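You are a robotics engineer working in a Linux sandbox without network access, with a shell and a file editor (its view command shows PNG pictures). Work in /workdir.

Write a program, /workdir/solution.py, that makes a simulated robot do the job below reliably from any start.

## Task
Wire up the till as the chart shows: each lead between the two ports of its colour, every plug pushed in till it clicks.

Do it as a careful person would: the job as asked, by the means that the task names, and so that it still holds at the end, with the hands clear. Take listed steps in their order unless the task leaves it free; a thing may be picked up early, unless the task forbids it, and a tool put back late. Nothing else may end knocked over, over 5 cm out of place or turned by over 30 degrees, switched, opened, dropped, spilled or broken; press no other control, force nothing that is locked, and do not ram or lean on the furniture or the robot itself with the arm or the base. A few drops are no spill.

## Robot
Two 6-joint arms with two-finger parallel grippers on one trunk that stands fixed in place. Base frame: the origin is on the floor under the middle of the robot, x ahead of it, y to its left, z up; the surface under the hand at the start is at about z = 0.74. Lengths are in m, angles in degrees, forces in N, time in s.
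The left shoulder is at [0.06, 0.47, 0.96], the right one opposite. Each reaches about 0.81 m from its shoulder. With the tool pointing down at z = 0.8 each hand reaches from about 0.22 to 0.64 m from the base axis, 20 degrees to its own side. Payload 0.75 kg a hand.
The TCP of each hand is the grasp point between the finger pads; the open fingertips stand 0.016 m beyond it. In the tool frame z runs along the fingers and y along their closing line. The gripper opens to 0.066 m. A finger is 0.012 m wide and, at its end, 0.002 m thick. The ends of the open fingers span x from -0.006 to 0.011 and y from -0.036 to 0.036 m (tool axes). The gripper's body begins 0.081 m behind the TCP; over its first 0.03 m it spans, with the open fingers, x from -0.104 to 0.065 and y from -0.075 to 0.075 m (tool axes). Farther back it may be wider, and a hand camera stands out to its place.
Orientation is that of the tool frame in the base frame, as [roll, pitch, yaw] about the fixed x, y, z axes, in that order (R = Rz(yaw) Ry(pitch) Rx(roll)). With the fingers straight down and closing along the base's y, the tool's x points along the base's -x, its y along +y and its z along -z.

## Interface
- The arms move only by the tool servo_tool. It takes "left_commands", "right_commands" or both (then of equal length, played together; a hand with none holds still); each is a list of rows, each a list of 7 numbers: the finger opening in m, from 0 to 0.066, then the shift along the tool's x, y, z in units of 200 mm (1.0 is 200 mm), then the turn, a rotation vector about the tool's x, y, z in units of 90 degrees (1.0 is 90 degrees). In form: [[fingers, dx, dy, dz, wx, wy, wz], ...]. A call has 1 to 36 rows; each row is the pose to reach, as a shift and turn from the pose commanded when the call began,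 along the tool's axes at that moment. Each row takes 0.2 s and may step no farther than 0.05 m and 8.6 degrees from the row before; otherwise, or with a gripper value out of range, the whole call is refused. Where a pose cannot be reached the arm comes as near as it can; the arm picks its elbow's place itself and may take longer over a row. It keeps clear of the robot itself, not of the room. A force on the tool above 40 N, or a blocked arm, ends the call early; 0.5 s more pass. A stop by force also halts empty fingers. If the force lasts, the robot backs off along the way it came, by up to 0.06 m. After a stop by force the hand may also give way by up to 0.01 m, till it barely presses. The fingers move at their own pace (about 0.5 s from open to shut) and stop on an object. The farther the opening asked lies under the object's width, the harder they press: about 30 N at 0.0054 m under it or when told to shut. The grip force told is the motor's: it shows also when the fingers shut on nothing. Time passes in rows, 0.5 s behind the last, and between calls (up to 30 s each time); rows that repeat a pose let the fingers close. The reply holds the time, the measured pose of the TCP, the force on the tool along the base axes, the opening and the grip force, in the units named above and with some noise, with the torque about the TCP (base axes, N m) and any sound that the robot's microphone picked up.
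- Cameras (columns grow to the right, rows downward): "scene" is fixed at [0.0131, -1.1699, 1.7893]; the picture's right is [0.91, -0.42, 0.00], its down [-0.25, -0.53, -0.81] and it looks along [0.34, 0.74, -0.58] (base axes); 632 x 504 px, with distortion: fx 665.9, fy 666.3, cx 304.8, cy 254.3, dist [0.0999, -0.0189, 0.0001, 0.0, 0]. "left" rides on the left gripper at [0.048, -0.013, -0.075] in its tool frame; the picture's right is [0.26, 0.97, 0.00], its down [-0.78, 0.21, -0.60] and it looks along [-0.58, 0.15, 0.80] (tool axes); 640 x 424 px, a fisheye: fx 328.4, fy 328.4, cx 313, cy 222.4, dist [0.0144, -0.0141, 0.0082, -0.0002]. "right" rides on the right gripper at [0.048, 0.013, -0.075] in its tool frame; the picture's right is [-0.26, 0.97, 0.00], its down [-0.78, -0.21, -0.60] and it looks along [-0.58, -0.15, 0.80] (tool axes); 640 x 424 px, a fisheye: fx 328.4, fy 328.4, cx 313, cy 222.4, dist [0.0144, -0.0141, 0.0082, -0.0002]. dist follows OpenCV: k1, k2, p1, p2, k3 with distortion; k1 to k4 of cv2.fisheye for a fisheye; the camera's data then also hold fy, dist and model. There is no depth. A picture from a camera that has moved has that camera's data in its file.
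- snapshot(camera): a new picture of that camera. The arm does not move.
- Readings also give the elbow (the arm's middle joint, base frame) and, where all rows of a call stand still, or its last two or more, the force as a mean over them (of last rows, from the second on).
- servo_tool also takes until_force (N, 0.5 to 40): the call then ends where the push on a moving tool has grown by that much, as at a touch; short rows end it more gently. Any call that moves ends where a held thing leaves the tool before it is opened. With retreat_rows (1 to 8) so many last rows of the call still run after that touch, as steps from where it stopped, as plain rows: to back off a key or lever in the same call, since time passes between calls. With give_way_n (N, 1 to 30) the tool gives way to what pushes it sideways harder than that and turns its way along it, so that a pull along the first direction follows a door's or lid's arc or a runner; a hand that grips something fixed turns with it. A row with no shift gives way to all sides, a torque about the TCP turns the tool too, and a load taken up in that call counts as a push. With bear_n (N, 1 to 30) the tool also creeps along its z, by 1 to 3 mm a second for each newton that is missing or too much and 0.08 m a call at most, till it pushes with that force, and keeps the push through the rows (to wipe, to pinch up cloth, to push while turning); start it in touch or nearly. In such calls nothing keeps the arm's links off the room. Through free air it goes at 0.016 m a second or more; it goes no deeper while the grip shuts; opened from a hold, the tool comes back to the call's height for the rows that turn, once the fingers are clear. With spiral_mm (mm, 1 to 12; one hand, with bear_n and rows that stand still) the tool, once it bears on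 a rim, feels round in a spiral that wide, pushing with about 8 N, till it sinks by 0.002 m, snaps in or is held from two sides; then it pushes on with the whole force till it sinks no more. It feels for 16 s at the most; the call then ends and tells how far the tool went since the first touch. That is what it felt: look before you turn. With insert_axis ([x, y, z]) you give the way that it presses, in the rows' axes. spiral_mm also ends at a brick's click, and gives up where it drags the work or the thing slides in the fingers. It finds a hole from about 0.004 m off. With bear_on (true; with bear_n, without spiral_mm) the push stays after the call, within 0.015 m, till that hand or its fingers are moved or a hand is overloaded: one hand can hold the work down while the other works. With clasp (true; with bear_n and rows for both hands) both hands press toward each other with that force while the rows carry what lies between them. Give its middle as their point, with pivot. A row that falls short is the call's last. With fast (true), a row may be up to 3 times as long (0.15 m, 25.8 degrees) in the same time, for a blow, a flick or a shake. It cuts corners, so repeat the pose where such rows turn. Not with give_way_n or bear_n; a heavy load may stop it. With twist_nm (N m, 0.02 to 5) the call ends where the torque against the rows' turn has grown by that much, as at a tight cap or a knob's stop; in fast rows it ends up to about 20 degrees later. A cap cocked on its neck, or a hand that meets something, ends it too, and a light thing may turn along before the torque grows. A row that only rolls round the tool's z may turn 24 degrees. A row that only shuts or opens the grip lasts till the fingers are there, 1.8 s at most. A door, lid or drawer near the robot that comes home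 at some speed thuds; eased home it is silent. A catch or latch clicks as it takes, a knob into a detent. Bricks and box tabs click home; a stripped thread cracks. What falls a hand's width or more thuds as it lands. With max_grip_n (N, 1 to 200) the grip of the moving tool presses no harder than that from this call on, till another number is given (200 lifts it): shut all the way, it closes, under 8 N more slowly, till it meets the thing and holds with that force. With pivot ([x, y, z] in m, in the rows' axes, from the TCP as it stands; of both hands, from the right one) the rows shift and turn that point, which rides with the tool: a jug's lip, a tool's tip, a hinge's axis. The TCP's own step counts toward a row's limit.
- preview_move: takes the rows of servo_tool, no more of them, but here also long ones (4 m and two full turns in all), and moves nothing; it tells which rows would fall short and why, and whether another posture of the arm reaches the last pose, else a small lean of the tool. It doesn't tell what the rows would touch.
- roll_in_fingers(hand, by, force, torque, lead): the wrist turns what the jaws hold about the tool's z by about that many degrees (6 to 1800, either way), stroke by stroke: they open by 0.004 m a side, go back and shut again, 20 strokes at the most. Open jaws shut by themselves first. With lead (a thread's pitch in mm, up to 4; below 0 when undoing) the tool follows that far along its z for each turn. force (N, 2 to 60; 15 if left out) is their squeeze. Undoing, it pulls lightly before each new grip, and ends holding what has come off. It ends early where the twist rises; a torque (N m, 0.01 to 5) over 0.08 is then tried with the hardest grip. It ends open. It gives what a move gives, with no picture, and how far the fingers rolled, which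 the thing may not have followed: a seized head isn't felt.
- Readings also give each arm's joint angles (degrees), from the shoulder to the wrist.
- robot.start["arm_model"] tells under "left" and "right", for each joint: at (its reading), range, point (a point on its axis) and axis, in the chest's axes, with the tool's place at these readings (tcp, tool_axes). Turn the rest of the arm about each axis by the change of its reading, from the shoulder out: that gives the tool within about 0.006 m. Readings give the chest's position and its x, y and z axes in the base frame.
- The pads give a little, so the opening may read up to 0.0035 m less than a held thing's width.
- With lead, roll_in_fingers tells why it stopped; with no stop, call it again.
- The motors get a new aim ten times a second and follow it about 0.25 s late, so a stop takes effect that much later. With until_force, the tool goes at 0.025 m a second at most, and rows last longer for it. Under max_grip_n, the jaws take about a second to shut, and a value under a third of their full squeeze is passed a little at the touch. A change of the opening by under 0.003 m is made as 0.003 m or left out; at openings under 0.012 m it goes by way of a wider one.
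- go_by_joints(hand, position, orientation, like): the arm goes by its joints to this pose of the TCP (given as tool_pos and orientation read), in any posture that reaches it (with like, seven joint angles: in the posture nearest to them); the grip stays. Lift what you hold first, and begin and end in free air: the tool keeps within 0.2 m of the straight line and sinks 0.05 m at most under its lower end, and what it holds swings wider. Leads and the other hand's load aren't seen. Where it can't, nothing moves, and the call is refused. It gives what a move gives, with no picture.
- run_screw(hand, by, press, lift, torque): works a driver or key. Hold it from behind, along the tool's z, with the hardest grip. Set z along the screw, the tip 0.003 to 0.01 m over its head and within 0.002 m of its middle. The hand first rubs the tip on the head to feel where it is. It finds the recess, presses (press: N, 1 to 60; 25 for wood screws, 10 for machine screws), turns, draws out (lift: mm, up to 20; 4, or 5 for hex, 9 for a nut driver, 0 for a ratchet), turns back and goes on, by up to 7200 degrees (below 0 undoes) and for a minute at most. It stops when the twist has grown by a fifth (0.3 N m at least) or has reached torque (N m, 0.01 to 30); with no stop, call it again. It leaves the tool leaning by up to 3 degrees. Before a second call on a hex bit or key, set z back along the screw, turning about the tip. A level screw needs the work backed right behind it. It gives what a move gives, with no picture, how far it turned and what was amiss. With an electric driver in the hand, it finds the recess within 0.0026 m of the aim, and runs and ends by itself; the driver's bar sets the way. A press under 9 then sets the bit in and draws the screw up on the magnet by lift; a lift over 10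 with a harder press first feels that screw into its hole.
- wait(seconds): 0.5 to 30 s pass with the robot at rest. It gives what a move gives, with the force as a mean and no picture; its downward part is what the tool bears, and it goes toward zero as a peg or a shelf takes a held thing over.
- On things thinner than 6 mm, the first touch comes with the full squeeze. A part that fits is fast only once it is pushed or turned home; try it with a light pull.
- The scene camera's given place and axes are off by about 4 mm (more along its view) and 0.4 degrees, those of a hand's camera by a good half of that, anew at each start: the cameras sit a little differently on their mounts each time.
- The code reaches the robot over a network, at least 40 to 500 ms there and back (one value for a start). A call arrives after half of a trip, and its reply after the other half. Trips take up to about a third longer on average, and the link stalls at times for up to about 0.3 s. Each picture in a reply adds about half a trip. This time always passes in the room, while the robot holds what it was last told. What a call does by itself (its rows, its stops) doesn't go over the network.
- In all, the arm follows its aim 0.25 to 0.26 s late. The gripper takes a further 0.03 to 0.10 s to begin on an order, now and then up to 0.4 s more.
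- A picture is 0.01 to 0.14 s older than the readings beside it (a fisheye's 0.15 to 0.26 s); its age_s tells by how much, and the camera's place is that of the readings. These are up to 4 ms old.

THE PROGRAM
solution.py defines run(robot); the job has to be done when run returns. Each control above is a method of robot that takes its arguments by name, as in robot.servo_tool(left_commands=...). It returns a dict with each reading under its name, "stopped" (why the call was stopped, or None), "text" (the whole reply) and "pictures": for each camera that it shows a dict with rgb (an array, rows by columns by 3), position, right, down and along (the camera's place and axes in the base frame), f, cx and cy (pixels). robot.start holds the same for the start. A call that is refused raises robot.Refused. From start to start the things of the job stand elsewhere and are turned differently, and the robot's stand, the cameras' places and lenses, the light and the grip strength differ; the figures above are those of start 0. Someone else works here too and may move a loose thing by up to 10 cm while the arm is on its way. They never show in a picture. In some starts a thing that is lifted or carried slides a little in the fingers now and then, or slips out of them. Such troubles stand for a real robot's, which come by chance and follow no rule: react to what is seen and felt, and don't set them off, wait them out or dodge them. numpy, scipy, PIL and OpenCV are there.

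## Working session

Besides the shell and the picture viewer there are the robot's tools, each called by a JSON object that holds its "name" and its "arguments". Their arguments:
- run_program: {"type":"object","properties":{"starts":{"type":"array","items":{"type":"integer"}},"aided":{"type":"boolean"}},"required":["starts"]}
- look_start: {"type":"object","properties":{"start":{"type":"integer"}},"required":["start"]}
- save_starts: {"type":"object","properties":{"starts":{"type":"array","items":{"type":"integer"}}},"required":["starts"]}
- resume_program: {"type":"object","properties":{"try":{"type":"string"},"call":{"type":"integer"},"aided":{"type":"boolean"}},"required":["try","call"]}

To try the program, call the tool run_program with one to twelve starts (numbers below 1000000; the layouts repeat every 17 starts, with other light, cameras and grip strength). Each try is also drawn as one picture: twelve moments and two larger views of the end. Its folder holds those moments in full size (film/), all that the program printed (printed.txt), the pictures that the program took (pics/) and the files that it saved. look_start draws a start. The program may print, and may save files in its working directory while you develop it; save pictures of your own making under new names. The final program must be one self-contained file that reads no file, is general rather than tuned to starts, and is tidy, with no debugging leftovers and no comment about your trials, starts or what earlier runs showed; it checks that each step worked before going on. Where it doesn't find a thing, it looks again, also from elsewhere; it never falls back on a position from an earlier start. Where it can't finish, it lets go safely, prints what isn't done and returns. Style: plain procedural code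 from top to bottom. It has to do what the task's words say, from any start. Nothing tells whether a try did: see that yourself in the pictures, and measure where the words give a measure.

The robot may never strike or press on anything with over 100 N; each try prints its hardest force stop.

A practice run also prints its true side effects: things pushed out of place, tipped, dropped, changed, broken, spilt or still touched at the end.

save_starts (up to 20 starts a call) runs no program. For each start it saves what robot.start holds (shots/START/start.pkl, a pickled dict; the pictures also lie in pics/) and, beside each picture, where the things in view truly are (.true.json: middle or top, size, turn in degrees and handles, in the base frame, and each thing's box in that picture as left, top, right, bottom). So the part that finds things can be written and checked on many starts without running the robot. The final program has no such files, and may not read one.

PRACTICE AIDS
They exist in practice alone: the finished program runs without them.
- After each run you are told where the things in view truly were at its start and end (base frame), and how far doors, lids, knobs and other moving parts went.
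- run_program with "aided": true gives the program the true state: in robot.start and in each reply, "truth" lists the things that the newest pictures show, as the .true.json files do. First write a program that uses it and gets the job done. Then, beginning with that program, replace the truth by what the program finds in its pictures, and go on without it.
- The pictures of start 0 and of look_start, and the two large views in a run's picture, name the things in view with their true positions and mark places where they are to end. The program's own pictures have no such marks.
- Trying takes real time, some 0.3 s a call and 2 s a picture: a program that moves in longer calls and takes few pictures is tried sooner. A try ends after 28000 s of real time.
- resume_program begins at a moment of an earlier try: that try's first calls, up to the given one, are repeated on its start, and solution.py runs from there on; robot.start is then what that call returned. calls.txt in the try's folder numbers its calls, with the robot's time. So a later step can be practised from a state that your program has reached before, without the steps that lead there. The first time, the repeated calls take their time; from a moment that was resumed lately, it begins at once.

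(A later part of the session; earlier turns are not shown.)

{"name": "run_program", "arguments": {"starts": [335,336,337,338,339,340,341,342,343,344,345,346]}}

```text
start 335: the program ran to its end; ended at 1009 s after 390 calls; force stops 0; side effects: none; picture: runs/097_start335/film.png
truly, at the start (base frame, m): yellow lead middle [0.36, 0.163, 0.743]; yellow plug middle [0.4, 0.021, 0.746], turned -155.0 degrees; yellow plug middle [0.443, 0.042, 0.746], turned -155.0 degrees; red lead middle [0.322, 0.052, 0.743]; red plug middle [0.332, -0.092, 0.746], turned -167.0 degrees; red plug middle [0.378, -0.081, 0.746], turned -167.0 degrees; blue lead middle [0.337, -0.368, 0.743]; blue plug middle [0.328, -0.223, 0.746], turned -6.0 degrees; blue plug middle [0.376, -0.228, 0.746], turned -6.0 degrees; green lead middle [0.416, -0.216, 0.743]; green plug middle [0.44, -0.07, 0.746], turned -32.0 degrees; green plug middle [0.481, -0.095, 0.746], turned -32.0 degrees; receipt printer middle [0.615, 0.041, 0.807], turned -93.0 degrees; till computer middle [0.635, -0.196, 0.868], turned -94.0 degrees; cash drawer middle [0.695, 0.271, 0.785], turned -90.0 degrees
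truly, at the end (base frame, m): yellow lead middle [0.386, 0.16, 0.76]; yellow plug middle [0.515, 0.097, 0.785], turned -94.0 degrees; yellow plug middle [0.538, 0.188, 0.785], turned -91.0 degrees; red lead middle [0.406, -0.07, 0.76]; red plug middle [0.512, 0.046, 0.784], turned -91.0 degrees; red plug middle [0.52, -0.188, 0.785], turned -95.0 degrees; blue lead middle [0.378, -0.07, 0.758]; blue plug middle [0.508, -0.003, 0.784], turned -93.0 degrees; blue plug middle [0.524, -0.118, 0.785], turned -95.0 degrees; green lead middle [0.372, -0.329, 0.759]; green plug middle [0.514, -0.259, 0.784], turned -91.0 degrees; green plug middle [0.503, -0.392, 0.785], turned -101.0 degrees; counter scale middle [0.613, -0.462, 0.788], turned -97.0 degrees
Trying again: the green plug is not where it was.
Trying again: the blue plug is not where it was.

start 336: the program ran to its end; ended at 954 s after 384 calls; force stops 0; side effects: none; picture: runs/097_start336/film.png
truly, at the start (base frame, m): yellow lead middle [0.381, 0.166, 0.745]; yellow plug middle [0.427, 0.032, 0.747], turned -150.0 degrees; yellow plug middle [0.478, 0.049, 0.746], turned -147.0 degrees; red lead middle [0.385, 0.061, 0.743]; red plug middle [0.328, -0.08, 0.746], turned 163.0 degrees; red plug middle [0.384, -0.076, 0.746], turned 167.0 degrees; blue lead middle [0.397, -0.316, 0.743]; blue plug middle [0.312, -0.2, 0.746], turned 20.0 degrees; blue plug middle [0.356, -0.177, 0.746], turned 26.0 degrees; green lead middle [0.358, -0.351, 0.744]; green plug middle [0.428, -0.22, 0.747], turned -27.0 degrees; green plug middle [0.456, -0.253, 0.747], turned -41.0 degrees; receipt printer middle [0.635, 0.039, 0.807], turned -89.0 degrees; cash drawer middle [0.661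, 0.269, 0.785], turned -93.0 degrees; till computer middle [0.631, -0.183, 0.868], turned -89.0 degrees
truly, at the end (base frame, m): yellow lead middle [0.413, 0.069, 0.766]; yellow plug middle [0.537, 0.092, 0.785], turned -91.0 degrees; yellow plug middle [0.5, 0.191, 0.785], turned -90.0 degrees; red lead middle [0.421, -0.043, 0.76]; red plug middle [0.516, -0.185, 0.785], turned 90.0 degrees; red plug middle [0.535, 0.042, 0.784], turned -39.0 degrees; blue lead middle [0.41, -0.123, 0.76]; blue plug middle [0.535, -0.009, 0.785], turned -88.0 degrees; blue plug middle [0.514, -0.117, 0.785], turned -85.0 degrees; green lead middle [0.385, -0.274, 0.759]; green plug middle [0.517, -0.255, 0.785], turned -90.0 degrees; green plug middle [0.509, -0.385, 0.784], turned -105.0 degrees; counter scale middle [0.609, -0.467, 0.788], turned -104.0 degrees
Trying again: the yellow plug is not where it was.
Trying again: the blue plug is not where it was.

start 337: the program ran to its end; ended at 945 s after 398 calls; force stops 0; side effects: none; picture: runs/097_start337/film.png
truly, at the start (base frame, m): yellow lead middle [0.348, 0.24, 0.743]; yellow plug middle [0.339, 0.093, 0.746], turned -174.0 degrees; yellow plug middle [0.386, 0.098, 0.746], turned -174.0 degrees; red lead middle [0.221, 0.228, 0.743]; red plug middle [0.188, 0.087, 0.746], turned 176.0 degrees; red plug middle [0.236, 0.083, 0.746], turned 176.0 degrees; blue lead middle [0.29, -0.191, 0.743]; blue plug middle [0.227, -0.061, 0.746], turned 16.0 degrees; blue plug middle [0.273, -0.047, 0.746], turned 16.0 degrees; green lead middle [0.361, -0.183, 0.743]; green plug middle [0.324, -0.043, 0.746], turned 5.0 degrees; green plug middle [0.371, -0.039, 0.746], turned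 5.0 degrees; till computer middle [0.547, -0.145, 0.868], turned -91.0 degrees; receipt printer middle [0.525, 0.084, 0.807], turned -90.0 degrees; counter scale middle [0.52, -0.426, 0.788], turned -101.0 degrees
truly, at the end (base frame, m): yellow lead middle [0.315, 0.207, 0.761]; yellow plug middle [0.421, 0.134, 0.785], turned -90.0 degrees; yellow plug middle [0.477, 0.226, 0.785], turned -83.0 degrees; red lead middle [0.313, -0.034, 0.764]; red plug middle [0.42, 0.083, 0.785], turned -88.0 degrees; red plug middle [0.432, -0.143, 0.785], turned -91.0 degrees; blue lead middle [0.287, -0.026, 0.757]; blue plug middle [0.42, 0.033, 0.784], turned -87.0 degrees; blue plug middle [0.432, -0.073, 0.784], turned -92.0 degrees; green lead middle [0.286, -0.268, 0.759]; green plug middle [0.43, -0.215, 0.784], turned -87.0 degrees; green plug middle [0.417, -0.349, 0.784], turned -103.0 degrees; counter scale middle [0.52, -0.426, 0.788], turned -101.0 degrees; cash drawer middle [0.622, 0.329, 0.785], turned -83.0 degrees
Trying again: the fingers did not shut on the red lead alone.
Trying again: the green plug is not where it was.
Trying again: the red plug is not where it was.

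start 338: the program ran to its end; ended at 983 s after 403 calls; force stops 0; side effects: none; picture: runs/097_start338/film.png
truly, at the start (base frame, m): yellow lead middle [0.449, 0.211, 0.743]; yellow plug middle [0.455, 0.065, 0.746], turned -168.0 degrees; yellow plug middle [0.502, 0.074, 0.746], turned -168.0 degrees; red lead middle [0.276, 0.166, 0.743]; red plug middle [0.269, 0.021, 0.746], turned -173.0 degrees; red plug middle [0.317, 0.027, 0.746], turned -173.0 degrees; blue lead middle [0.271, -0.295, 0.743]; blue plug middle [0.27, -0.151, 0.746], turned -9.0 degrees; blue plug middle [0.317, -0.158, 0.746], turned -9.0 degrees; green lead middle [0.397, -0.228, 0.743]; green plug middle [0.448, -0.092, 0.746], turned -30.0 degrees; green plug middle [0.49, -0.117, 0.746], turned -30.0 degrees; receipt printer middle [0.63, 0.04, 0.807], turned -90.0 degrees; till computer middle [0.683, -0.187, 0.868], turned -87.0 degrees
truly, at the end (base frame, m): yellow lead middle [0.385, 0.136, 0.76]; yellow plug middle [0.526, 0.091, 0.785], turned -91.0 degrees; yellow plug middle [0.527, 0.178, 0.785], turned -89.0 degrees; red lead middle [0.418, -0.089, 0.759]; red plug middle [0.567, -0.194, 0.784], turned -88.0 degrees; red plug middle [0.523, 0.041, 0.784], turned -89.0 degrees; blue lead middle [0.407, -0.091, 0.761]; blue plug middle [0.524, -0.009, 0.786], turned -90.0 degrees; blue plug middle [0.562, -0.124, 0.784], turned -87.0 degrees; green lead middle [0.423, -0.319, 0.759]; green plug middle [0.571, -0.265, 0.784], turned -84.0 degrees; green plug middle [0.553, -0.381, 0.784], turned -92.0 degrees; counter scale middle [0.67, -0.435, 0.788], turned -89.0 degrees
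Trying again: the yellow plug is not where it was.
Trying again: the blue plug is not where it was.

start 339: the program ran to its end; ended at 1268 s after 466 calls; force stops 0; side effects: none; picture: runs/097_start339/film.png
truly, at the start (base frame, m): yellow lead middle [0.497, 0.332, 0.743]; yellow plug middle [0.452, 0.193, 0.746], turned 171.0 degrees; yellow plug middle [0.499, 0.185, 0.746], turned 171.0 degrees; red lead middle [0.375, 0.198, 0.743]; red plug middle [0.309, 0.068, 0.746], turned 163.0 degrees; red plug middle [0.355, 0.054, 0.746], turned 163.0 degrees; blue lead middle [0.286, -0.167, 0.743]; blue plug middle [0.32, -0.027, 0.746], turned -23.0 degrees; blue plug middle [0.364, -0.046, 0.746], turned -23.0 degrees; green lead middle [0.457, -0.207, 0.743]; green plug middle [0.425, -0.065, 0.746], turned 3.0 degrees; green plug middle [0.473, -0.063, 0.746], turned 3.0 degrees; receipt printer middle [0.632, 0.141, 0.807], turned -87.0 degrees; cash drawer middle [0.653, 0.378, 0.785], turned -86.0 degrees; till computer middle [0.61, -0.089, 0.868], turned -92.0 degrees
truly, at the end (base frame, m): yellow lead middle [0.496, 0.322, 0.752]; yellow plug middle [0.542, 0.192, 0.785], turned -84.0 degrees; yellow plug middle [0.503, 0.282, 0.786], turned -84.0 degrees; red lead middle [0.39, 0.044, 0.761]; red plug middle [0.493, -0.085, 0.784], turned -93.0 degrees; red plug middle [0.544, 0.142, 0.784], turned -86.0 degrees; blue lead middle [0.384, 0.06, 0.76]; blue plug middle [0.546, 0.093, 0.784], turned -88.0 degrees; blue plug middle [0.495, -0.014, 0.784], turned -94.0 degrees; green lead middle [0.359, -0.224, 0.759]; green plug middle [0.492, -0.156, 0.784], turned -89.0 degrees; green plug middle [0.504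, -0.287, 0.784], turned -92.0 degrees; counter scale middle [0.619, -0.345, 0.788], turned -91.0 degrees; cash drawer middle [0.653, 0.378, 0.785], turned -86.0 degrees
Trying again: the green plug is not where it was.
Trying again: the fingers did not shut on the red lead alone.
Trying again: the blue plug is not where it was.

start 340: the program ran to its end; ended at 1150 s after 501 calls; force stops 0; side effects: none; picture: runs/097_start340/film.png
truly, at the start (base frame, m): yellow lead middle [0.45, 0.235, 0.743]; yellow plug middle [0.405, 0.101, 0.746], turned 164.0 degrees; yellow plug middle [0.451, 0.087, 0.746], turned 164.0 degrees; red lead middle [0.376, 0.342, 0.743]; red plug middle [0.338, 0.202, 0.746], turned 174.0 degrees; red plug middle [0.386, 0.197, 0.746], turned 175.0 degrees; blue lead middle [0.28, -0.233, 0.743]; blue plug middle [0.259, -0.089, 0.746], turned -1.0 degrees; blue plug middle [0.307, -0.09, 0.746], turned -1.0 degrees; green lead middle [0.364, -0.125, 0.743]; green plug middle [0.276, -0.01, 0.746], turned 26.0 degrees; green plug middle [0.319, 0.011, 0.746], turned 26.0 degrees; receipt printer middle [0.582, 0.152, 0.807], turned -90.0 degrees; till computer middle [0.619, -0.083, 0.868], turned -90.0 degrees; cash drawer middle [0.638, 0.382, 0.785], turned -91.0 degrees; counter scale middle [0.572, -0.367, 0.788], turned -115.0 degrees
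truly, at the end (base frame, m): yellow lead middle [0.347, 0.281, 0.761]; yellow plug middle [0.478, 0.201, 0.785], turned -90.0 degrees; yellow plug middle [0.48, 0.299, 0.785], turned -90.0 degrees; red lead middle [0.382, 0.027, 0.76]; red plug middle [0.477, 0.149, 0.785], turned -88.0 degrees; red plug middle [0.504, -0.083, 0.784], turned -91.0 degrees; blue lead middle [0.353, 0.027, 0.76]; blue plug middle [0.477, 0.1, 0.785], turned -90.0 degrees; blue plug middle [0.503, -0.014, 0.784], turned -90.0 degrees; green lead middle [0.386, -0.239, 0.759]; green plug middle [0.504, -0.155, 0.785], turned -87.0 degrees; green plug middle [0.491, -0.268, 0.785], turned -116.0 degrees; counter scale middle [0.572, -0.367, 0.788], turned -115.0 degrees; cash drawer middle [0.638, 0.382, 0.785], turned -91.0 degrees
Trying again: the yellow plug is not where it was.
Trying again: the green plug is not where it was.

start 341: the program ran to its end; ended at 1028 s after 416 calls; force stops 0; side effects: none; picture: runs/097_start341/film.png
truly, at the start (base frame, m): yellow lead middle [0.332, 0.072, 0.743]; yellow plug middle [0.35, -0.076, 0.746], turned -160.0 degrees; yellow plug middle [0.394, -0.057, 0.746], turned -171.0 degrees; red lead middle [0.314, 0.183, 0.745]; red plug middle [0.271, 0.036, 0.747], turned 168.0 degrees; red plug middle [0.322, 0.048, 0.746], turned 171.0 degrees; blue lead middle [0.246, -0.268, 0.743]; blue plug middle [0.233, -0.124, 0.746], turned -5.0 degrees; blue plug middle [0.281, -0.128, 0.746], turned -5.0 degrees; green lead middle [0.406, -0.349, 0.743]; green plug middle [0.412, -0.204, 0.746], turned -12.0 degrees; green plug middle [0.459, -0.214, 0.746], turned -12.0 degrees; receipt printer middle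 [0.58, -0.01, 0.807], turned -90.0 degrees; till computer middle [0.602, -0.231, 0.868], turned -88.0 degrees; cash drawer middle [0.594, 0.224, 0.785], turned -85.0 degrees; counter scale middle [0.59, -0.486, 0.788], turned -91.0 degrees
truly, at the end (base frame, m): yellow lead middle [0.329, 0.111, 0.758]; yellow plug middle [0.455, 0.018, 0.785], turned -85.0 degrees; yellow plug middle [0.446, 0.126, 0.785], turned -84.0 degrees; red lead middle [0.388, -0.156, 0.759]; red plug middle [0.459, -0.032, 0.784], turned -84.0 degrees; red plug middle [0.486, -0.236, 0.784], turned -87.0 degrees; blue lead middle [0.372, -0.191, 0.766]; blue plug middle [0.463, -0.083, 0.784], turned -83.0 degrees; blue plug middle [0.483, -0.165, 0.785], turned -88.0 degrees; green lead middle [0.342, -0.36, 0.759]; green plug middle [0.488, -0.306, 0.784], turned -85.0 degrees; green plug middle [0.473, -0.429, 0.784], turned -93.0 degrees; counter scale middle [0.59, -0.486, 0.788], turned -91.0 degrees; cash drawer middle [0.594, 0.224, 0.785], turned -85.0 degrees
Trying again: the green plug is not where it was.
Trying again: the blue plug is not where it was.
Trying again: the fingers did not shut on the blue lead alone.

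start 342: the program ran to its end; ended at 1022 s after 409 calls; force stops 0; side effects: none; picture: runs/097_start342/film.png
truly, at the start (base frame, m): yellow lead middle [0.303, 0.096, 0.743]; yellow plug middle [0.338, -0.047, 0.746], turned -157.0 degrees; yellow plug middle [0.382, -0.028, 0.746], turned -157.0 degrees; red lead middle [0.325, 0.211, 0.744]; red plug middle [0.223, 0.107, 0.747], turned 145.0 degrees; red plug middle [0.263, 0.079, 0.748], turned 142.0 degrees; blue lead middle [0.324, -0.272, 0.745]; blue plug middle [0.211, -0.171, 0.747], turned 42.0 degrees; blue plug middle [0.248, -0.16, 0.749], turned 156.0 degrees; green lead middle [0.28, -0.256, 0.743]; green plug middle [0.346, -0.127, 0.746], turned -37.0 degrees; green plug middle [0.393, -0.163, 0.746], turned -39.0 degrees; till computer middle [0.54, -0.14, 0.868], turned -90.0 degrees; receipt printer middle [0.512, 0.083, 0.807], turned -95.0 degrees; counter scale middle [0.503, -0.384, 0.788], turned -92.0 degrees; cash drawer middle [0.544, 0.341, 0.785], turned -79.0 degrees
truly, at the end (base frame, m): yellow lead middle [0.322, 0.103, 0.761]; yellow plug middle [0.408, 0.226, 0.785], turned -76.0 degrees; yellow plug middle [0.411, 0.141, 0.785], turned -92.0 degrees; red lead middle [0.321, 0.012, 0.761]; red plug middle [0.406, 0.093, 0.785], turned -96.0 degrees; red plug middle [0.425, -0.139, 0.785], turned -92.0 degrees; blue lead middle [0.293, 0.03, 0.757]; blue plug middle [0.401, 0.044, 0.784], turned -99.0 degrees; blue plug middle [0.424, -0.07, 0.785], turned 90.0 degrees; green lead middle [0.269, -0.252, 0.759]; green plug middle [0.423, -0.211, 0.784], turned -88.0 degrees; green plug middle [0.389, -0.325, 0.785], turned -93.0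 degrees; counter scale middle [0.503, -0.384, 0.788], turned -92.0 degrees; cash drawer middle [0.544, 0.341, 0.785], turned -79.0 degrees
Trying again: the left fingers do not get down to the table.
Trying again: the yellow plug is not where it was.
Trying again: the red plug is not where it was.

start 343: the program ran to its end; ended at 1114 s after 383 calls; force stops 0; side effects: none; picture: runs/097_start343/film.png
truly, at the start (base frame, m): yellow lead middle [0.423, 0.2, 0.743]; yellow plug middle [0.371, 0.068, 0.746], turned 158.0 degrees; yellow plug middle [0.416, 0.05, 0.746], turned 158.0 degrees; red lead middle [0.299, 0.12, 0.743]; red plug middle [0.28, -0.024, 0.746], turned -178.0 degrees; red plug middle [0.328, -0.022, 0.746], turned -178.0 degrees; blue lead middle [0.264, -0.337, 0.743]; blue plug middle [0.281, -0.194, 0.746], turned -16.0 degrees; blue plug middle [0.327, -0.207, 0.746], turned -16.0 degrees; green lead middle [0.377, -0.237, 0.743]; green plug middle [0.304, -0.111, 0.746], turned 18.0 degrees; green plug middle [0.35, -0.096, 0.746], turned 18.0 degrees; till computer middle [0.599, -0.146, 0.868], turned -88.0 degrees; receipt printer middle [0.562, 0.084, 0.807], turned -90.0 degrees
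truly, at the end (base frame, m): yellow lead middle [0.314, 0.157, 0.76]; yellow plug middle [0.458, 0.131, 0.785], turned -90.0 degrees; yellow plug middle [0.446, 0.232, 0.785], turned -85.0 degrees; red lead middle [0.342, -0.042, 0.759]; red plug middle [0.483, -0.149, 0.784], turned -89.0 degrees; red plug middle [0.459, 0.08, 0.784], turned -87.0 degrees; blue lead middle [0.332, -0.041, 0.76]; blue plug middle [0.46, 0.031, 0.785], turned -89.0 degrees; blue plug middle [0.481, -0.079, 0.784], turned -89.0 degrees; green lead middle [0.387, -0.328, 0.759]; green plug middle [0.484, -0.221, 0.785], turned -84.0 degrees; green plug middle [0.507, -0.334, 0.785], turned -93.0 degrees; counter scale middle [0.622, -0.393, 0.788], turned -92.0 degrees; cash drawer middle [0.6, 0.324, 0.785], turned -88.0 degrees
Trying again: the yellow plug is not where it was.
Trying again: the blue plug is not where it was.

start 344: the program ran to its end; ended at 956 s after 418 calls; force stops 0; side effects: none; picture: runs/097_start344/film.png
truly, at the start (base frame, m): yellow lead middle [0.493, 0.112, 0.743]; yellow plug middle [0.402, -0.003, 0.746], turned 151.0 degrees; yellow plug middle [0.444, -0.026, 0.746], turned 151.0 degrees; red lead middle [0.31, 0.146, 0.743]; red plug middle [0.236, 0.022, 0.746], turned 159.0 degrees; red plug middle [0.28, 0.004, 0.746], turned 159.0 degrees; blue lead middle [0.371, -0.224, 0.743]; blue plug middle [0.304, -0.099, 0.746], turned 15.0 degrees; blue plug middle [0.348, -0.079, 0.746], turned 25.0 degrees; green lead middle [0.422, -0.349, 0.744]; green plug middle [0.409, -0.21, 0.749], turned -1.0 degrees; green plug middle [0.431, -0.204, 0.746], turned 3.0 degrees; till computer middle [0.608, -0.189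, 0.868], turned -89.0 degrees; receipt printer middle [0.626, 0.045, 0.807], turned -91.0 degrees; cash drawer middle [0.638, 0.286, 0.785], turned -82.0 degrees
truly, at the end (base frame, m): yellow lead middle [0.492, 0.146, 0.755]; yellow plug middle [0.522, 0.096, 0.785], turned -88.0 degrees; yellow plug middle [0.495, 0.179, 0.786], turned -79.0 degrees; red lead middle [0.468, -0.007, 0.759]; red plug middle [0.52, 0.047, 0.785], turned -92.0 degrees; red plug middle [0.492, -0.189, 0.785], turned -92.0 degrees; blue lead middle [0.367, -0.058, 0.756]; blue plug middle [0.518, -0.002, 0.784], turned -92.0 degrees; blue plug middle [0.49, -0.119, 0.784], turned -92.0 degrees; green lead middle [0.386, -0.364, 0.759]; green plug middle [0.492, -0.262, 0.785], turned -85.0 degrees; green plug middle [0.503, -0.375, 0.785], turned -94.0 degrees; counter scale middle [0.614, -0.441, 0.788], turned -95.0 degrees
Trying again: the red plug is not where it was.
Trying again: the fingers did not shut on the red lead alone.

start 345: the program ran to its end; ended at 1106 s after 426 calls; force stops 2, the hardest at 40 N; side effects: none; picture: runs/097_start345/film.png
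truly, at the start (base frame, m): yellow lead middle [0.535, 0.137, 0.743]; yellow plug middle [0.457, 0.013, 0.746], turned 157.0 degrees; yellow plug middle [0.501, -0.006, 0.746], turned 157.0 degrees; red lead middle [0.39, 0.244, 0.743]; red plug middle [0.307, 0.126, 0.746], turned 154.0 degrees; red plug middle [0.35, 0.105, 0.746], turned 154.0 degrees; blue lead middle [0.299, -0.19, 0.743]; blue plug middle [0.271, -0.048, 0.746], turned 1.0 degrees; blue plug middle [0.319, -0.047, 0.746], turned 1.0 degrees; green lead middle [0.456, -0.304, 0.743]; green plug middle [0.403, -0.169, 0.746], turned 12.0 degrees; green plug middle [0.45, -0.159, 0.746], turned 12.0 degrees; receipt printer middle [0.63, 0.04, 0.808], turned -90.0 degrees; till computer middle [0.618, -0.191, 0.868], turned -94.0 degrees
truly, at the end (base frame, m): yellow lead middle [0.536, 0.179, 0.755]; yellow plug middle [0.534, 0.105, 0.785], turned -94.0 degrees; red lead middle [0.416, -0.06, 0.76]; red plug middle [0.502, -0.183, 0.785], turned -93.0 degrees; red plug middle [0.528, 0.056, 0.784], turned -96.0 degrees; blue lead middle [0.377, -0.047, 0.756]; blue plug middle [0.521, 0.005, 0.784], turned -92.0 degrees; blue plug middle [0.507, -0.112, 0.784], turned -96.0 degrees; green lead middle [0.358, -0.321, 0.76]; green plug middle [0.496, -0.254, 0.784], turned -90.0 degrees; green plug middle [0.495, -0.392, 0.785], turned -92.0 degrees; counter scale middle [0.612, -0.446, 0.788], turned -89.0 degrees
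Trying again: the green plug is not where it was.
The push was cut short: the right arm was held up.
The push was cut short: the right arm was held up.

start 346: the program ran to its end; ended at 917 s after 382 calls; force stops 0; side effects: none; picture: runs/097_start346/film.png
truly, at the start (base frame, m): yellow lead middle [0.475, 0.273, 0.743]; yellow plug middle [0.433, 0.132, 0.746], turned 173.0 degrees; yellow plug middle [0.48, 0.126, 0.746], turned 173.0 degrees; red lead middle [0.274, 0.239, 0.743]; red plug middle [0.303, 0.097, 0.746], turned -159.0 degrees; red plug middle [0.348, 0.114, 0.746], turned -159.0 degrees; blue lead middle [0.386, -0.149, 0.744]; blue plug middle [0.449, -0.019, 0.746], turned -35.0 degrees; blue plug middle [0.489, -0.047, 0.746], turned -35.0 degrees; green lead middle [0.427, -0.162, 0.744]; green plug middle [0.33, -0.055, 0.747], turned 34.0 degrees; green plug middle [0.366, -0.03, 0.747], turned 33.0 degrees; till computer middle [0.645, -0.144, 0.868], turned -91.0 degrees; receipt printer middle [0.619, 0.083, 0.807], turned -93.0 degrees
truly, at the end (base frame, m): yellow lead middle [0.399, 0.212, 0.759]; yellow plug middle [0.518, 0.138, 0.785], turned -94.0 degrees; yellow plug middle [0.552, 0.236, 0.785], turned -79.0 degrees; red lead middle [0.392, -0.029, 0.761]; red plug middle [0.529, -0.142, 0.785], turned -92.0 degrees; red plug middle [0.514, 0.087, 0.784], turned -91.0 degrees; blue lead middle [0.414, -0.089, 0.765]; blue plug middle [0.511, 0.038, 0.785], turned -94.0 degrees; blue plug middle [0.53, -0.074, 0.785], turned -87.0 degrees; green lead middle [0.424, -0.244, 0.769]; green plug middle [0.528, -0.213, 0.785], turned -88.0 degrees; green plug middle [0.524, -0.347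, 0.785], turned -97.0 degrees; counter scale middle [0.635, -0.412, 0.788], turned -94.0 degrees
Trying again: the blue plug is not where it was.
Trying again: the fingers did not shut on the red lead alone.
```

View /workdir/runs/097_start345/film.png

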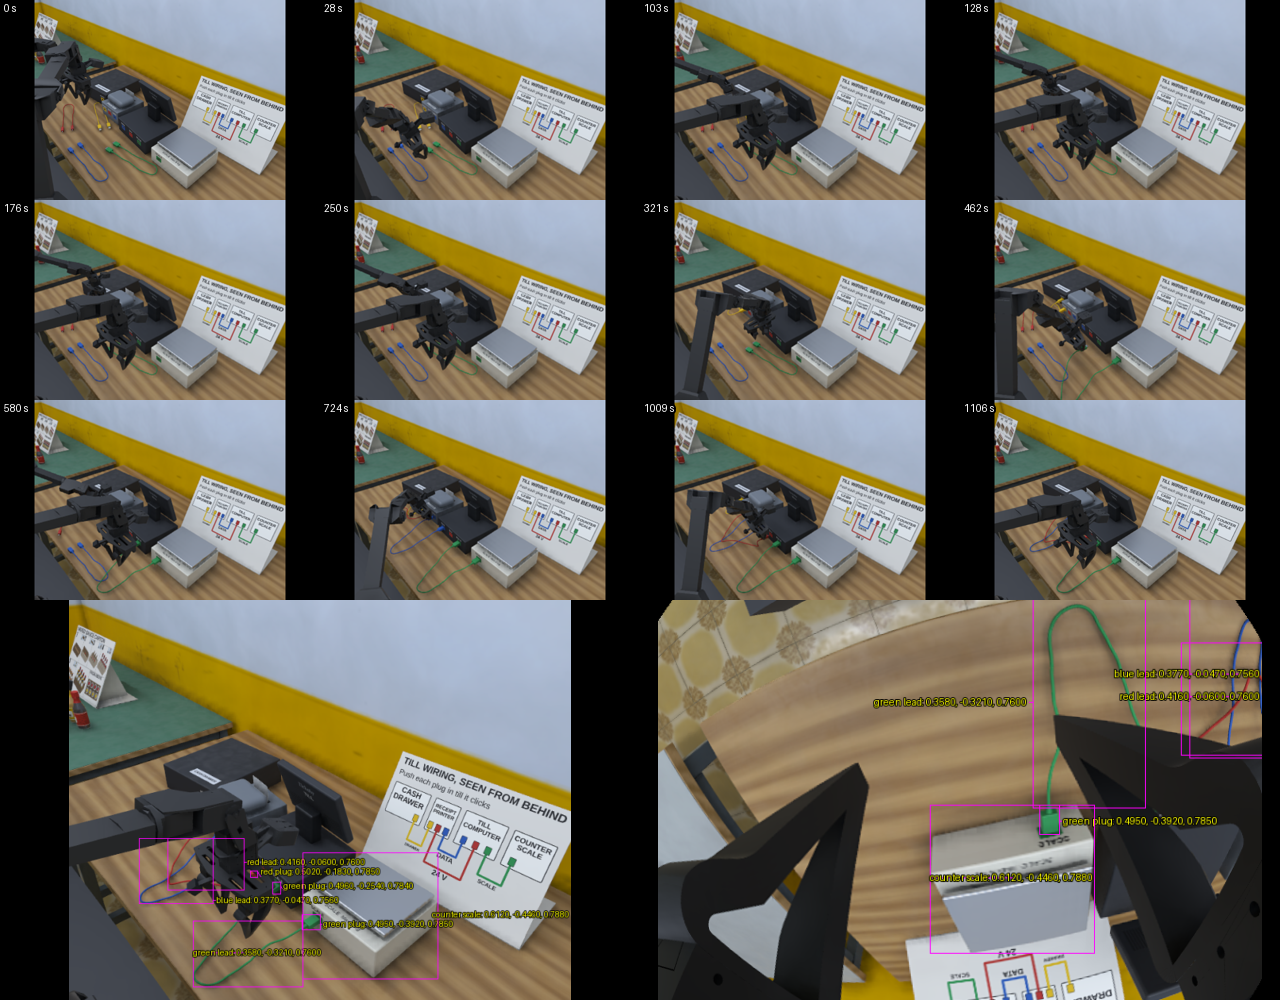

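```bash
cd /workdir; ls runs/097_start345 runs/097_start345/film; ls runs/097_start345/pics | tail -12; ls dev; sed -n 1,110p solution.py
```

```text
runs/097_start345:
calls.txt
film
film.png
pics
printed.txt
solution.py

runs/097_start345/film:
00_0s.png
01_28s.png
02_103s.png
03_128s.png
04_176s.png
05_250s.png
06_321s.png
07_462s.png
08_580s.png
09_724s.png
10_1009s.png
11_1106s.png
463_left.json
463_left.png
466_right.json
466_right.png
468_right.json
468_right.png
470_right.json
470_right.png
472_right.json
472_right.png
474_right.json
474_right.png
_r.py
an.py
base.py
base2.py
build.sh
cam.py
col.py
col1.py
col2.py
col3.py
col4.py
col5.py
col6.py
col7.py
col8.py
crop.py
e1.py
e10.py
e11.py
e12.py
e13.py
e14.py
e15.py
e16.py
e17.py
e18.py
e19.py
e2.py
e20.py
e21.py
e22.py
e23.py
e24.py
e25.py
e26.py
e27.py
e28.py
e29.py
e3.py
e30.py
e31.py
e32.py
e33.py
e34.py
e35.py
e4.py
e5.py
e6.py
e7.py
e8.py
e9.py
ed.py
err0.py
final.sh
full.py
geo.py
ho.py
ho2.py
kin.py
lib.py
m1.py
m2.py
mont.py
p.sh
p71.py
p72.py
p73.py
p74.py
p75.py
p76.py
p77.py
p84.py
p85.py
p86.py
p87.py
pz.py
q.py
queue.txt
quiet.py
r1.py
rec.py
res.sh
s.sh
sheet.py
src_v1
t1.py
t10.py
t11.py
t12.py
t13.py
t14.py
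t15.py
t16.py
t17.py
t18.py
t19.py
t2.py
t20.py
t21.py
t22.py
t23.py
t24.py
t25.py
t26.py
t27.py
t28.py
t29.py
t3.py
t30.py
t31.py
t32.py
t33.py
t34.py
t35.py
t36.py
t37.py
t38.py
t39.py
t4.py
t40.py
t41.py
t42.py
t43.py
t44.py
t45.py
t46.py
t47.py
t48.py
t49.py
t5.py
t50.py
t51.py
t52.py
t53.py
t54.py
t55.py
t56.py
t57.py
t58.py
t59.py
t6.py
t60.py
t61.py
t62.py
t7.py
t70.py
t71.py
t72.py
t73.py
t74.py
t75.py
t76.py
t77.py
t78.py
t8.py
t80.py
t81.py
t82.py
t83.py
t84.py
t85.py
t86.py
t87.py
t9.py
t90.py
t91.py
t92.py
t93.py
t94.py
t95.py
t96.py
t97.py
t98.py
trace.py
v.py
vis.py
x.py
x_k.py
x_old.py
zoom.py
"""Wire up the till: each of the four leads goes between the two ports of its colour."""
import itertools

import cv2
import numpy as np
from scipy import ndimage
from scipy.optimize import least_squares
from scipy.sparse.csgraph import dijkstra
from scipy.spatial.distance import cdist
from scipy.spatial.transform import Rotation

HANDS = ("left", "right")
COLOURS = ("yellow", "red", "blue", "green")
TABLE_Z = 0.74
PORT_Z = 0.7853
RAD = np.pi / 180

# A plug's frame lies in the middle of its body: x toward the tip, y across its wide side.
BODY = {"yellow": (0.015, 0.0085, 0.0065), "red": (0.015, 0.0065, 0.0065),
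        "blue": (0.015, 0.0085, 0.0065), "green": (0.015, 0.0105, 0.0065)}
TIP = {"yellow": 0.013, "red": 0.010, "blue": 0.009, "green": 0.009}
ROUNDING = 0.0023
BOOT = (0.010, 0.0046, 0.003)  # length, radius at the body, radius at the cord
BY_BOOT = -0.022  # where along a plug the fingers take it by its boot
BY_CORD = -0.045  # and by its cord, to leave its body free for the other hand
PEEK = 0.045  # the opening at which the camera sees well between the fingers
CORD_WIDTHS = (0.0008, 0.011)  # between what openings the fingers hold a cord
THICKNESS = {"yellow": 0.004, "red": 0.00375, "blue": 0.00375, "green": 0.00375}  # of the cords, as they show in pictures
CORD_END = np.array([-0.035, 0, 0])  # where the cord begins to bend behind a plug
LOOP = 0.28  # how far the loop of a loose lead lies behind its plugs

# A port's frame lies in the middle of its coloured plate: x into the device, z up.
PLATE = (0.01485, 0.01085, 0.0036)  # half width, half height, corner radius
HOLE = {"yellow": (0.0073, 0.0054, 0.0002), "red": (0.0038, 0.0039, 0.0037),
        "blue": (0.0073, 0.0037, 0.0002), "green": (0.0084, 0.0038, 0.0002)}

# The devices from left to right, as on the chart. Ports: how far left of the middle of the face they lie.
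# Boxes: from and to behind the face, half width, top. Push: how many newtons the device takes without sliding.
DEVICES = {"cash drawer": {"ports": {"yellow": -0.085}, "push": 16, "boxes": [(0, 0.285, 0.125, 0.83)]},
           "printer": {"ports": {"yellow": 0.05, "red": 0.0, "blue": -0.05}, "push": 8.5,
                       "boxes": [(0, 0.18, 0.08, 0.825), (0.032, 0.15, 0.066, 0.865)]},
           "till": {"ports": {"blue": 0.07, "red": 0.0, "green": -0.07}, "push": 16,
                    "boxes": [(0, 0.2, 0.12, 0.822), (0.115, 0.2, 0.12, 1.0)]},
           "scale": {"ports": {"green": 0.055}, "push": 12, "boxes": [(0, 0.2, 0.105, 0.836)]}}
LEEWAY = 0.04  # how far a device may be pushed out of its place in all
DECK = (0.174, 0.838)  # front edge and top of the deck that carries the arms

WOOD = np.array([130.0, 104.0, 72.0])
HUE = {"yellow": (41, 66, 0.55), "red": (-18, 13, 0.42),  # from, to, least saturation
       "blue": (197, 240, 0.42), "green": (110, 165, 0.36)}
TINT = {"yellow": (0, 1, -1.2), "red": (1, -1.15, 0), "blue": (-0.5, -0.5, 1), "green": (-1, 1, 0)}

# By how much each joint reads beyond its aim after turning up, and after turning down.
LAG = np.array([[-0.14, -0.55, -0.42, -0.04, -0.05, -0.1], [0.14, 1.55, 0.4, 0.04, 0.22, 0.1]]) * RAD
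STIFFNESS = np.array([170, 200, 370, 75, 160, 20])  # N m per radian
JOINT_RANGE = np.array([[-170, -100, 28, -110, 10, -168], [170, 67, 170, 110, 122, 168]])

PAD = np.array([0.003, 0.0, 0.012])  # the spot between the fingertips that holds a plug, in the tool's frame
FINGER_EDGE = np.array([[-0.031, 0.0076, -0.06], [0, 0, 0.016]])  # the far edge of a shut finger, as the camera sees it
MARGIN = 5  # pixels beside a finger's edge that are not trusted
# Points on the outside of the gripper's rail, far block, camera and wrist, in the tool's frame.
GRIPPER = np.array([*itertools.product((-0.024, 0, 0.022), np.linspace(-0.075, 0.075, 11), (-0.08, -0.1)),
                    *itertools.product((-0.104, -0.08, -0.055), (-0.023, 0, 0.023), (-0.098, -0.138)),
                    *itertools.product((0.04, 0.065), (-0.025, 0, 0.025), (-0.068, -0.09)),
                    *itertools.product((-0.03, 0.03), (-0.03, 0.03), (-0.13, -0.17, -0.21))])
# The same for a finger, its y counted from its pad, beginning with the four corners of its tip.
FINGER = np.array([(x, y, 0.016 - t) for t in (0, 0.008, 0.016, 0.024, 0.033, 0.042, 0.052, 0.063, 0.075)
                   for y in (0, min(0.002 + 0.42 * t, 0.028))
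                   for x in np.linspace(-min(0.002 + 0.42 * t, 0.029), min(0.008 + 0.35 * t, 0.029), 5 if y and t else 2)])
WIGGLE = np.tile([2.2, 5.5, -2.2, -5.5], 8) * RAD  # rolling the hand to and fro, row by row
WIDE_WIGGLE = np.tile([4.5, 9, 1.8, -4.5, -9, -1.8], 5) * RAD
FINE_WIGGLE = np.tile([1.0, 2.5, -1.0, -2.5], 8) * RAD
DETOURS = ((0, 0), (0, 0.025), (0.4, 0.025), (0, 0.06), (0.6, 0.06), (1, 0.11), (1, 0.17))  # share inward, metres up
SIDE = {"left": 1, "right": -1}
ORDER = ("yellow", "green", "red", "blue")

# Where the left hand looks from (x, y, z, heading, tilt); the right hand's posts are their mirror images.
POSTS = [(0.28, 0.03, 0.96, 0, -10), (0.31, 0.02, 0.88, -10, 20), (0.33, -0.02, 0.93, 60, 0),
         (0.33, 0.28, 0.93, -60, 0), (0.31, 0.28, 0.88, 10, 20), (0.28, 0.25, 0.96, 0, -10),
         (0.3, 0.15, 0.9, 0, 25), (0.3, 0.36, 0.92, 20, 10), (0.26, 0.15, 0.93, 30, -20), (0.33, 0.14, 0.9, -30, 0)]
# Where the tip is aimed across a port, try after try.
AIM_OFFSETS = [(0, 0), (0, 0), (0, 0), (0, -0.0012), (0, 0.0012), (0.0012, 0), (-0.0012, 0), (0, -0.0022), (0, 0.0022)]

ARM = {}
TABLE = {}  # the x of its edge on the robot's side
FACES = {}  # each device's face, as a frame like that of a port
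PUSHED = dict.fromkeys(DEVICES, 0.0)  # how far plugs have pushed it
PORTS = [{"device": name, "colour": colour, "offset": offset, "wired": False, "lost": False, "tries": 0}
         for name, device in DEVICES.items() for colour, offset in device["ports"].items()]
LOOSE = {colour: [] for colour in COLOURS}  # the plugs on the table, the latest seen first
CELL = 0.002
GRID = np.stack(np.meshgrid(np.arange(0.1, 0.7, CELL), np.arange(-0.6, 0.6, CELL), TABLE_Z + 0.002, indexing="ij"), -1)[:, :, 0]
CORDS = np.zeros(GRID.shape[:2], int)  # for each cell of the table: 0, or the number of the colour lying there
RISES = np.zeros(GRID.shape)  # and how far above the table that cord runs
SNAGS = {colour: [] for colour in COLOURS}  # where a cord runs in under a device, and how much of it is free
ENDS = {}  # where the left and the right plug of such a lead lay at first
MISSES = []  # grips that have failed, with the pose of the plug
RESTS = []  # where plugs have been laid down
HEARD = []


# ---------------------------------------------------------------- geometry

def rot_x(a):
    c, s = np.cos(a), np.sin(a)
    return np.array([[1, 0, 0], [0, c, -s], [0, s, c]])


def rot_y(a):
    c, s = np.cos(a), np.sin(a)
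```

```bash
cd /workdir && cat > dev/lastpics.py <<'E'
import sys,glob,os
from PIL import Image, ImageDraw
run=sys.argv[1]; n=int(sys.argv[2]) if len(sys.argv)>2 else 8
fs=sorted(glob.glob(f'runs/{run}/pics/*.png'),key=lambda f:int(os.path.basename(f).split('_')[0]))[-n:]
W,H=480,318
im=Image.new('RGB',(W*3,H*((n+2)//3)))
for i,f in enumerate(fs):
    p=Image.open(f).convert('RGB').resize((W,H)); ImageDraw.Draw(p).text((4,4),os.path.basename(f),fill=(255,255,0))
    im.paste(p,(W*(i%3),H*(i//3)))
im.save('out/a.png')
E
python dev/lastpics.py 097_start345 9; grep -n "force\|stop" runs/097_start345/calls.txt | head; cat runs/097_start345/printed.txt; grep -n "def inspect" -A32 solution.py
```

```text
Trying again: the green plug is not where it was.
The push was cut short: the right arm was held up.
The push was cut short: the right arm was held up.
1438:def inspect(robot):
1439-    """Looks at every port with the fingers wide open, so that a plug that has come out again is noticed."""
1440-    HEARD.clear()
1441-    for port in PORTS:
1442-        hand, places = posts_before(port_pose(port))
1443-        ARM[hand]["opening"] = 0.066
1444-        take_in(view_from(robot, hand, places[0]))
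1445-
1446-
1447-def sight(robot, hand, plug, swerve):
1448-    """The plug as a new picture shows it, if it has not moved far or turned by more than so many degrees."""
1449-    view, colour = look(robot, hand), plug["colour"]
1450-    near = [p for p in take_in(view) if p["colour"] == colour and gap(p["pose"], plug["pose"]) < 0.02]
1451-    seen = [p for p in near if p["pose"][:3, 0] @ plug["pose"][:3, 0] >= np.cos(swerve * RAD)]
1452-    if seen:
1453-        return min(seen, key=lambda p: gap(p["pose"], plug["pose"]))
1454-    pose, rim = fit(view, colour, plug_rim, plug["pose"], (0.003, 0.003, 0.003, 3, 3, 3), (10, 7, 4, 3, 2, 1.5))
1455-    filled = plug_look(view, colour, pose)[0]
1456-    if filled > 0.55 and rim + 0.04 * filled > 0.067:
1457-        return dict(plug, pose=pose)
1458-    if not near:
1459-        forget(plug)
1460-    raise RuntimeError(f"the {colour} plug is not where it was")
1461-
1462-
1463-def sight_in_air(view, colour, guess):
1464-    """The pose of a plug that is held by its cord near this pose."""
1465-    fits = []
1466-    for turn in itertools.product((0, -25, 25), (0, -15, 15, -30, 30), (0, -15, 15, -30, 30)):
1467-        swung = guess @ twist_frame(np.r_[CORD_END, np.array(turn) * RAD]) @ frame(-CORD_END)
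1468-        pose, rim = fit(view, colour, plug_rim, swung, (0.003, 0.004, 0.004, 8, 8, 8), (12, 8, 5, 3, 2, 1.5))
1469-        fits.append((rim + 0.03 * plug_look(view, colour, pose)[0] - 0.4 * gap(pose, guess), pose))
1470-    merit, pose = max(fits, key=lambda f: f[0])
```

View /workdir/out/a.png

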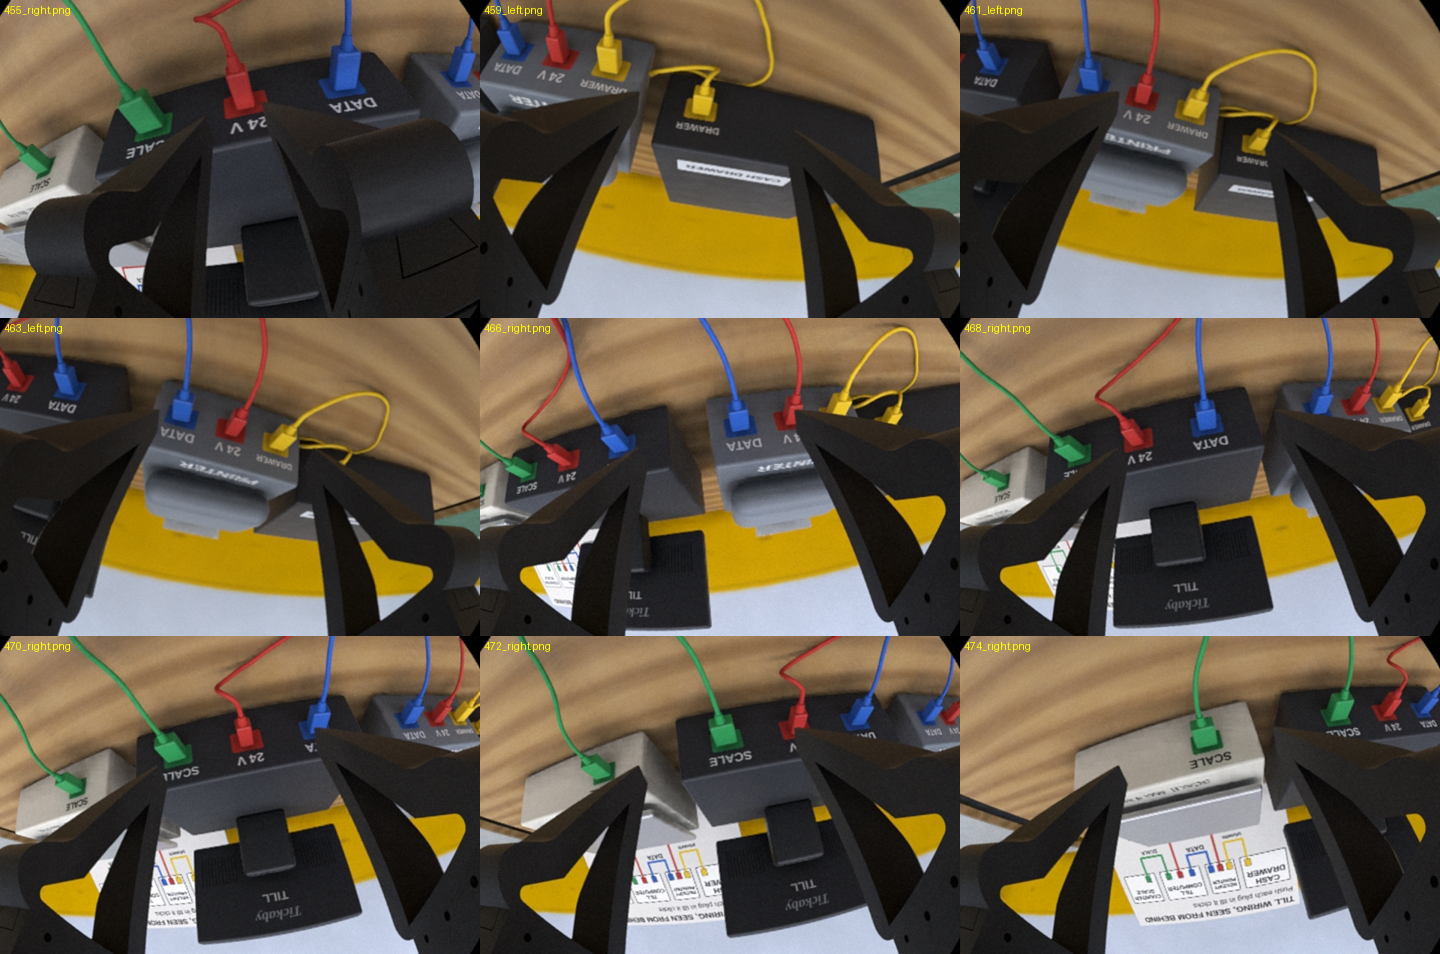

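```bash
cd /workdir && cat > dev/meas.py <<'E'
import numpy as np
# start: printer(x,y,turn), till(x,y,turn); end plugs: printer yellow, red, blue; till blue, red, green
D={335:((.615,.041,-93),(.635,-.196,-94),[(.515,.097),(.512,.046),(.508,-.003)],[(.524,-.118),(.52,-.188),(.514,-.259)]),
336:((.635,.039,-89),(.631,-.183,-89),[(.537,.092),(.535,.042),(.535,-.009)],[(.514,-.117),(.516,-.185),(.517,-.255)]),
337:((.525,.084,-90),(.547,-.145,-91),[(.421,.134),(.42,.083),(.42,.033)],[(.432,-.073),(.432,-.143),(.43,-.215)]),
338:((.63,.04,-90),(.683,-.187,-87),[(.526,.091),(.523,.041),(.524,-.009)],[(.562,-.124),(.567,-.194),(.571,-.265)]),
339:((.632,.141,-87),(.61,-.089,-92),[(.542,.192),(.544,.142),(.546,.093)],[(.495,-.014),(.493,-.085),(.492,-.156)]),
340:((.582,.152,-90),(.619,-.083,-90),[(.478,.201),(.477,.149),(.477,.1)],[(.503,-.014),(.504,-.083),(.504,-.155)]),
341:((.58,-.01,-90),(.602,-.231,-88),[(.455,.018),(.459,-.032),(.463,-.083)],[(.483,-.165),(.486,-.236),(.488,-.306)]),
342:((.512,.083,-95),(.54,-.14,-90),[(.411,.141),(.406,.093),(.401,.044)],[(.424,-.07),(.425,-.139),(.423,-.211)]),
343:((.562,.084,-90),(.599,-.146,-88),[(.458,.131),(.459,.08),(.46,.031)],[(.481,-.079),(.483,-.149),(.484,-.221)]),
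344:((.626,.045,-91),(.608,-.189,-89),[(.522,.096),(.52,.047),(.518,-.002)],[(.49,-.119),(.492,-.189),(.492,-.262)]),
345:((.63,.04,-90),(.618,-.191,-94),[(.534,.105),(.528,.056),(.521,.005)],[(.507,-.112),(.502,-.183),(.496,-.254)]),
346:((.619,.083,-93),(.645,-.144,-91),[(.518,.138),(.514,.087),(.511,.038)],[(.53,-.074),(.529,-.142),(.528,-.213)])}
def moved(s,p,back):
    p=np.array(p); d=p[0]-p[2]; d/=np.linalg.norm(d); n=np.array([d[1],-d[0]])
    m=p.mean(0)+back*n
    return np.linalg.norm(m-s[:2])*100, np.degrees(np.arctan2(n[1],n[0]))-(s[2]+90), (p[1]-p[[0,2]].mean(0))@n*1000
def report(D):
    for k,(a,b,p,t) in D.items():
        print(k,'printer %.1f cm %+.0f deg (line %+.1f mm)'%moved(np.array(a),p,.105),' till %.1f cm %+.0f deg (line %+.1f mm)'%moved(np.array(b),t,.1155))
if __name__=='__main__': report(D)
E
python dev/meas.py
cat > dev/ends.py <<'E'
import sys,glob,os
from PIL import Image, ImageDraw
runs=sorted(glob.glob(f'runs/{sys.argv[1]}_start*'))[int(sys.argv[2]):int(sys.argv[3])]
W,H=500,180
im=Image.new('RGB',(W*3,H*len(runs)))
for r,run in enumerate(runs):
    fs=sorted(glob.glob(f'{run}/pics/*.png'),key=lambda f:int(os.path.basename(f).split('_')[0]))[-8:]
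    for i,k in enumerate((0,4,6)):
        p=Image.open(fs[k]).convert('RGB').crop((0,40,640,270)).resize((W,H)); ImageDraw.Draw(p).text((4,4),run[-3:]+' '+os.path.basename(fs[k]),fill=(255,255,0))
        im.paste(p,(W*i,H*r))
im.save(sys.argv[4])
E
python dev/ends.py 097 0 6 out/a.png; python dev/ends.py 097 6 12 out/b.png
```

```text
335 printer 0.2 cm -1 deg (line +0.6 mm)  till 0.1 cm -0 deg (line +1.0 mm)
336 printer 0.6 cm -2 deg (line -1.0 mm)  till 0.0 cm +0 deg (line +0.5 mm)
337 printer 0.2 cm -1 deg (line -0.5 mm)  till 0.0 cm +0 deg (line +1.0 mm)
338 printer 0.1 cm -1 deg (line -2.0 mm)  till 0.1 cm +1 deg (line +0.5 mm)
339 printer 1.8 cm -1 deg (line -0.0 mm)  till 0.2 cm +1 deg (line -0.5 mm)
340 printer 0.3 cm -1 deg (line -0.5 mm)  till 0.0 cm +0 deg (line +0.5 mm)
341 printer 2.2 cm +5 deg (line +0.0 mm)  till 0.1 cm +0 deg (line +0.5 mm)
342 printer 0.2 cm -1 deg (line -0.1 mm)  till 0.1 cm -0 deg (line +1.5 mm)
343 printer 0.2 cm +1 deg (line -0.0 mm)  till 0.1 cm -1 deg (line +0.5 mm)
344 printer 0.3 cm -1 deg (line +0.0 mm)  till 0.1 cm -0 deg (line +1.0 mm)
345 printer 0.3 cm -7 deg (line +0.4 mm)  till 0.1 cm -0 deg (line +0.5 mm)
346 printer 0.3 cm -1 deg (line -0.4 mm)  till 0.1 cm +0 deg (line -0.0 mm)
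```

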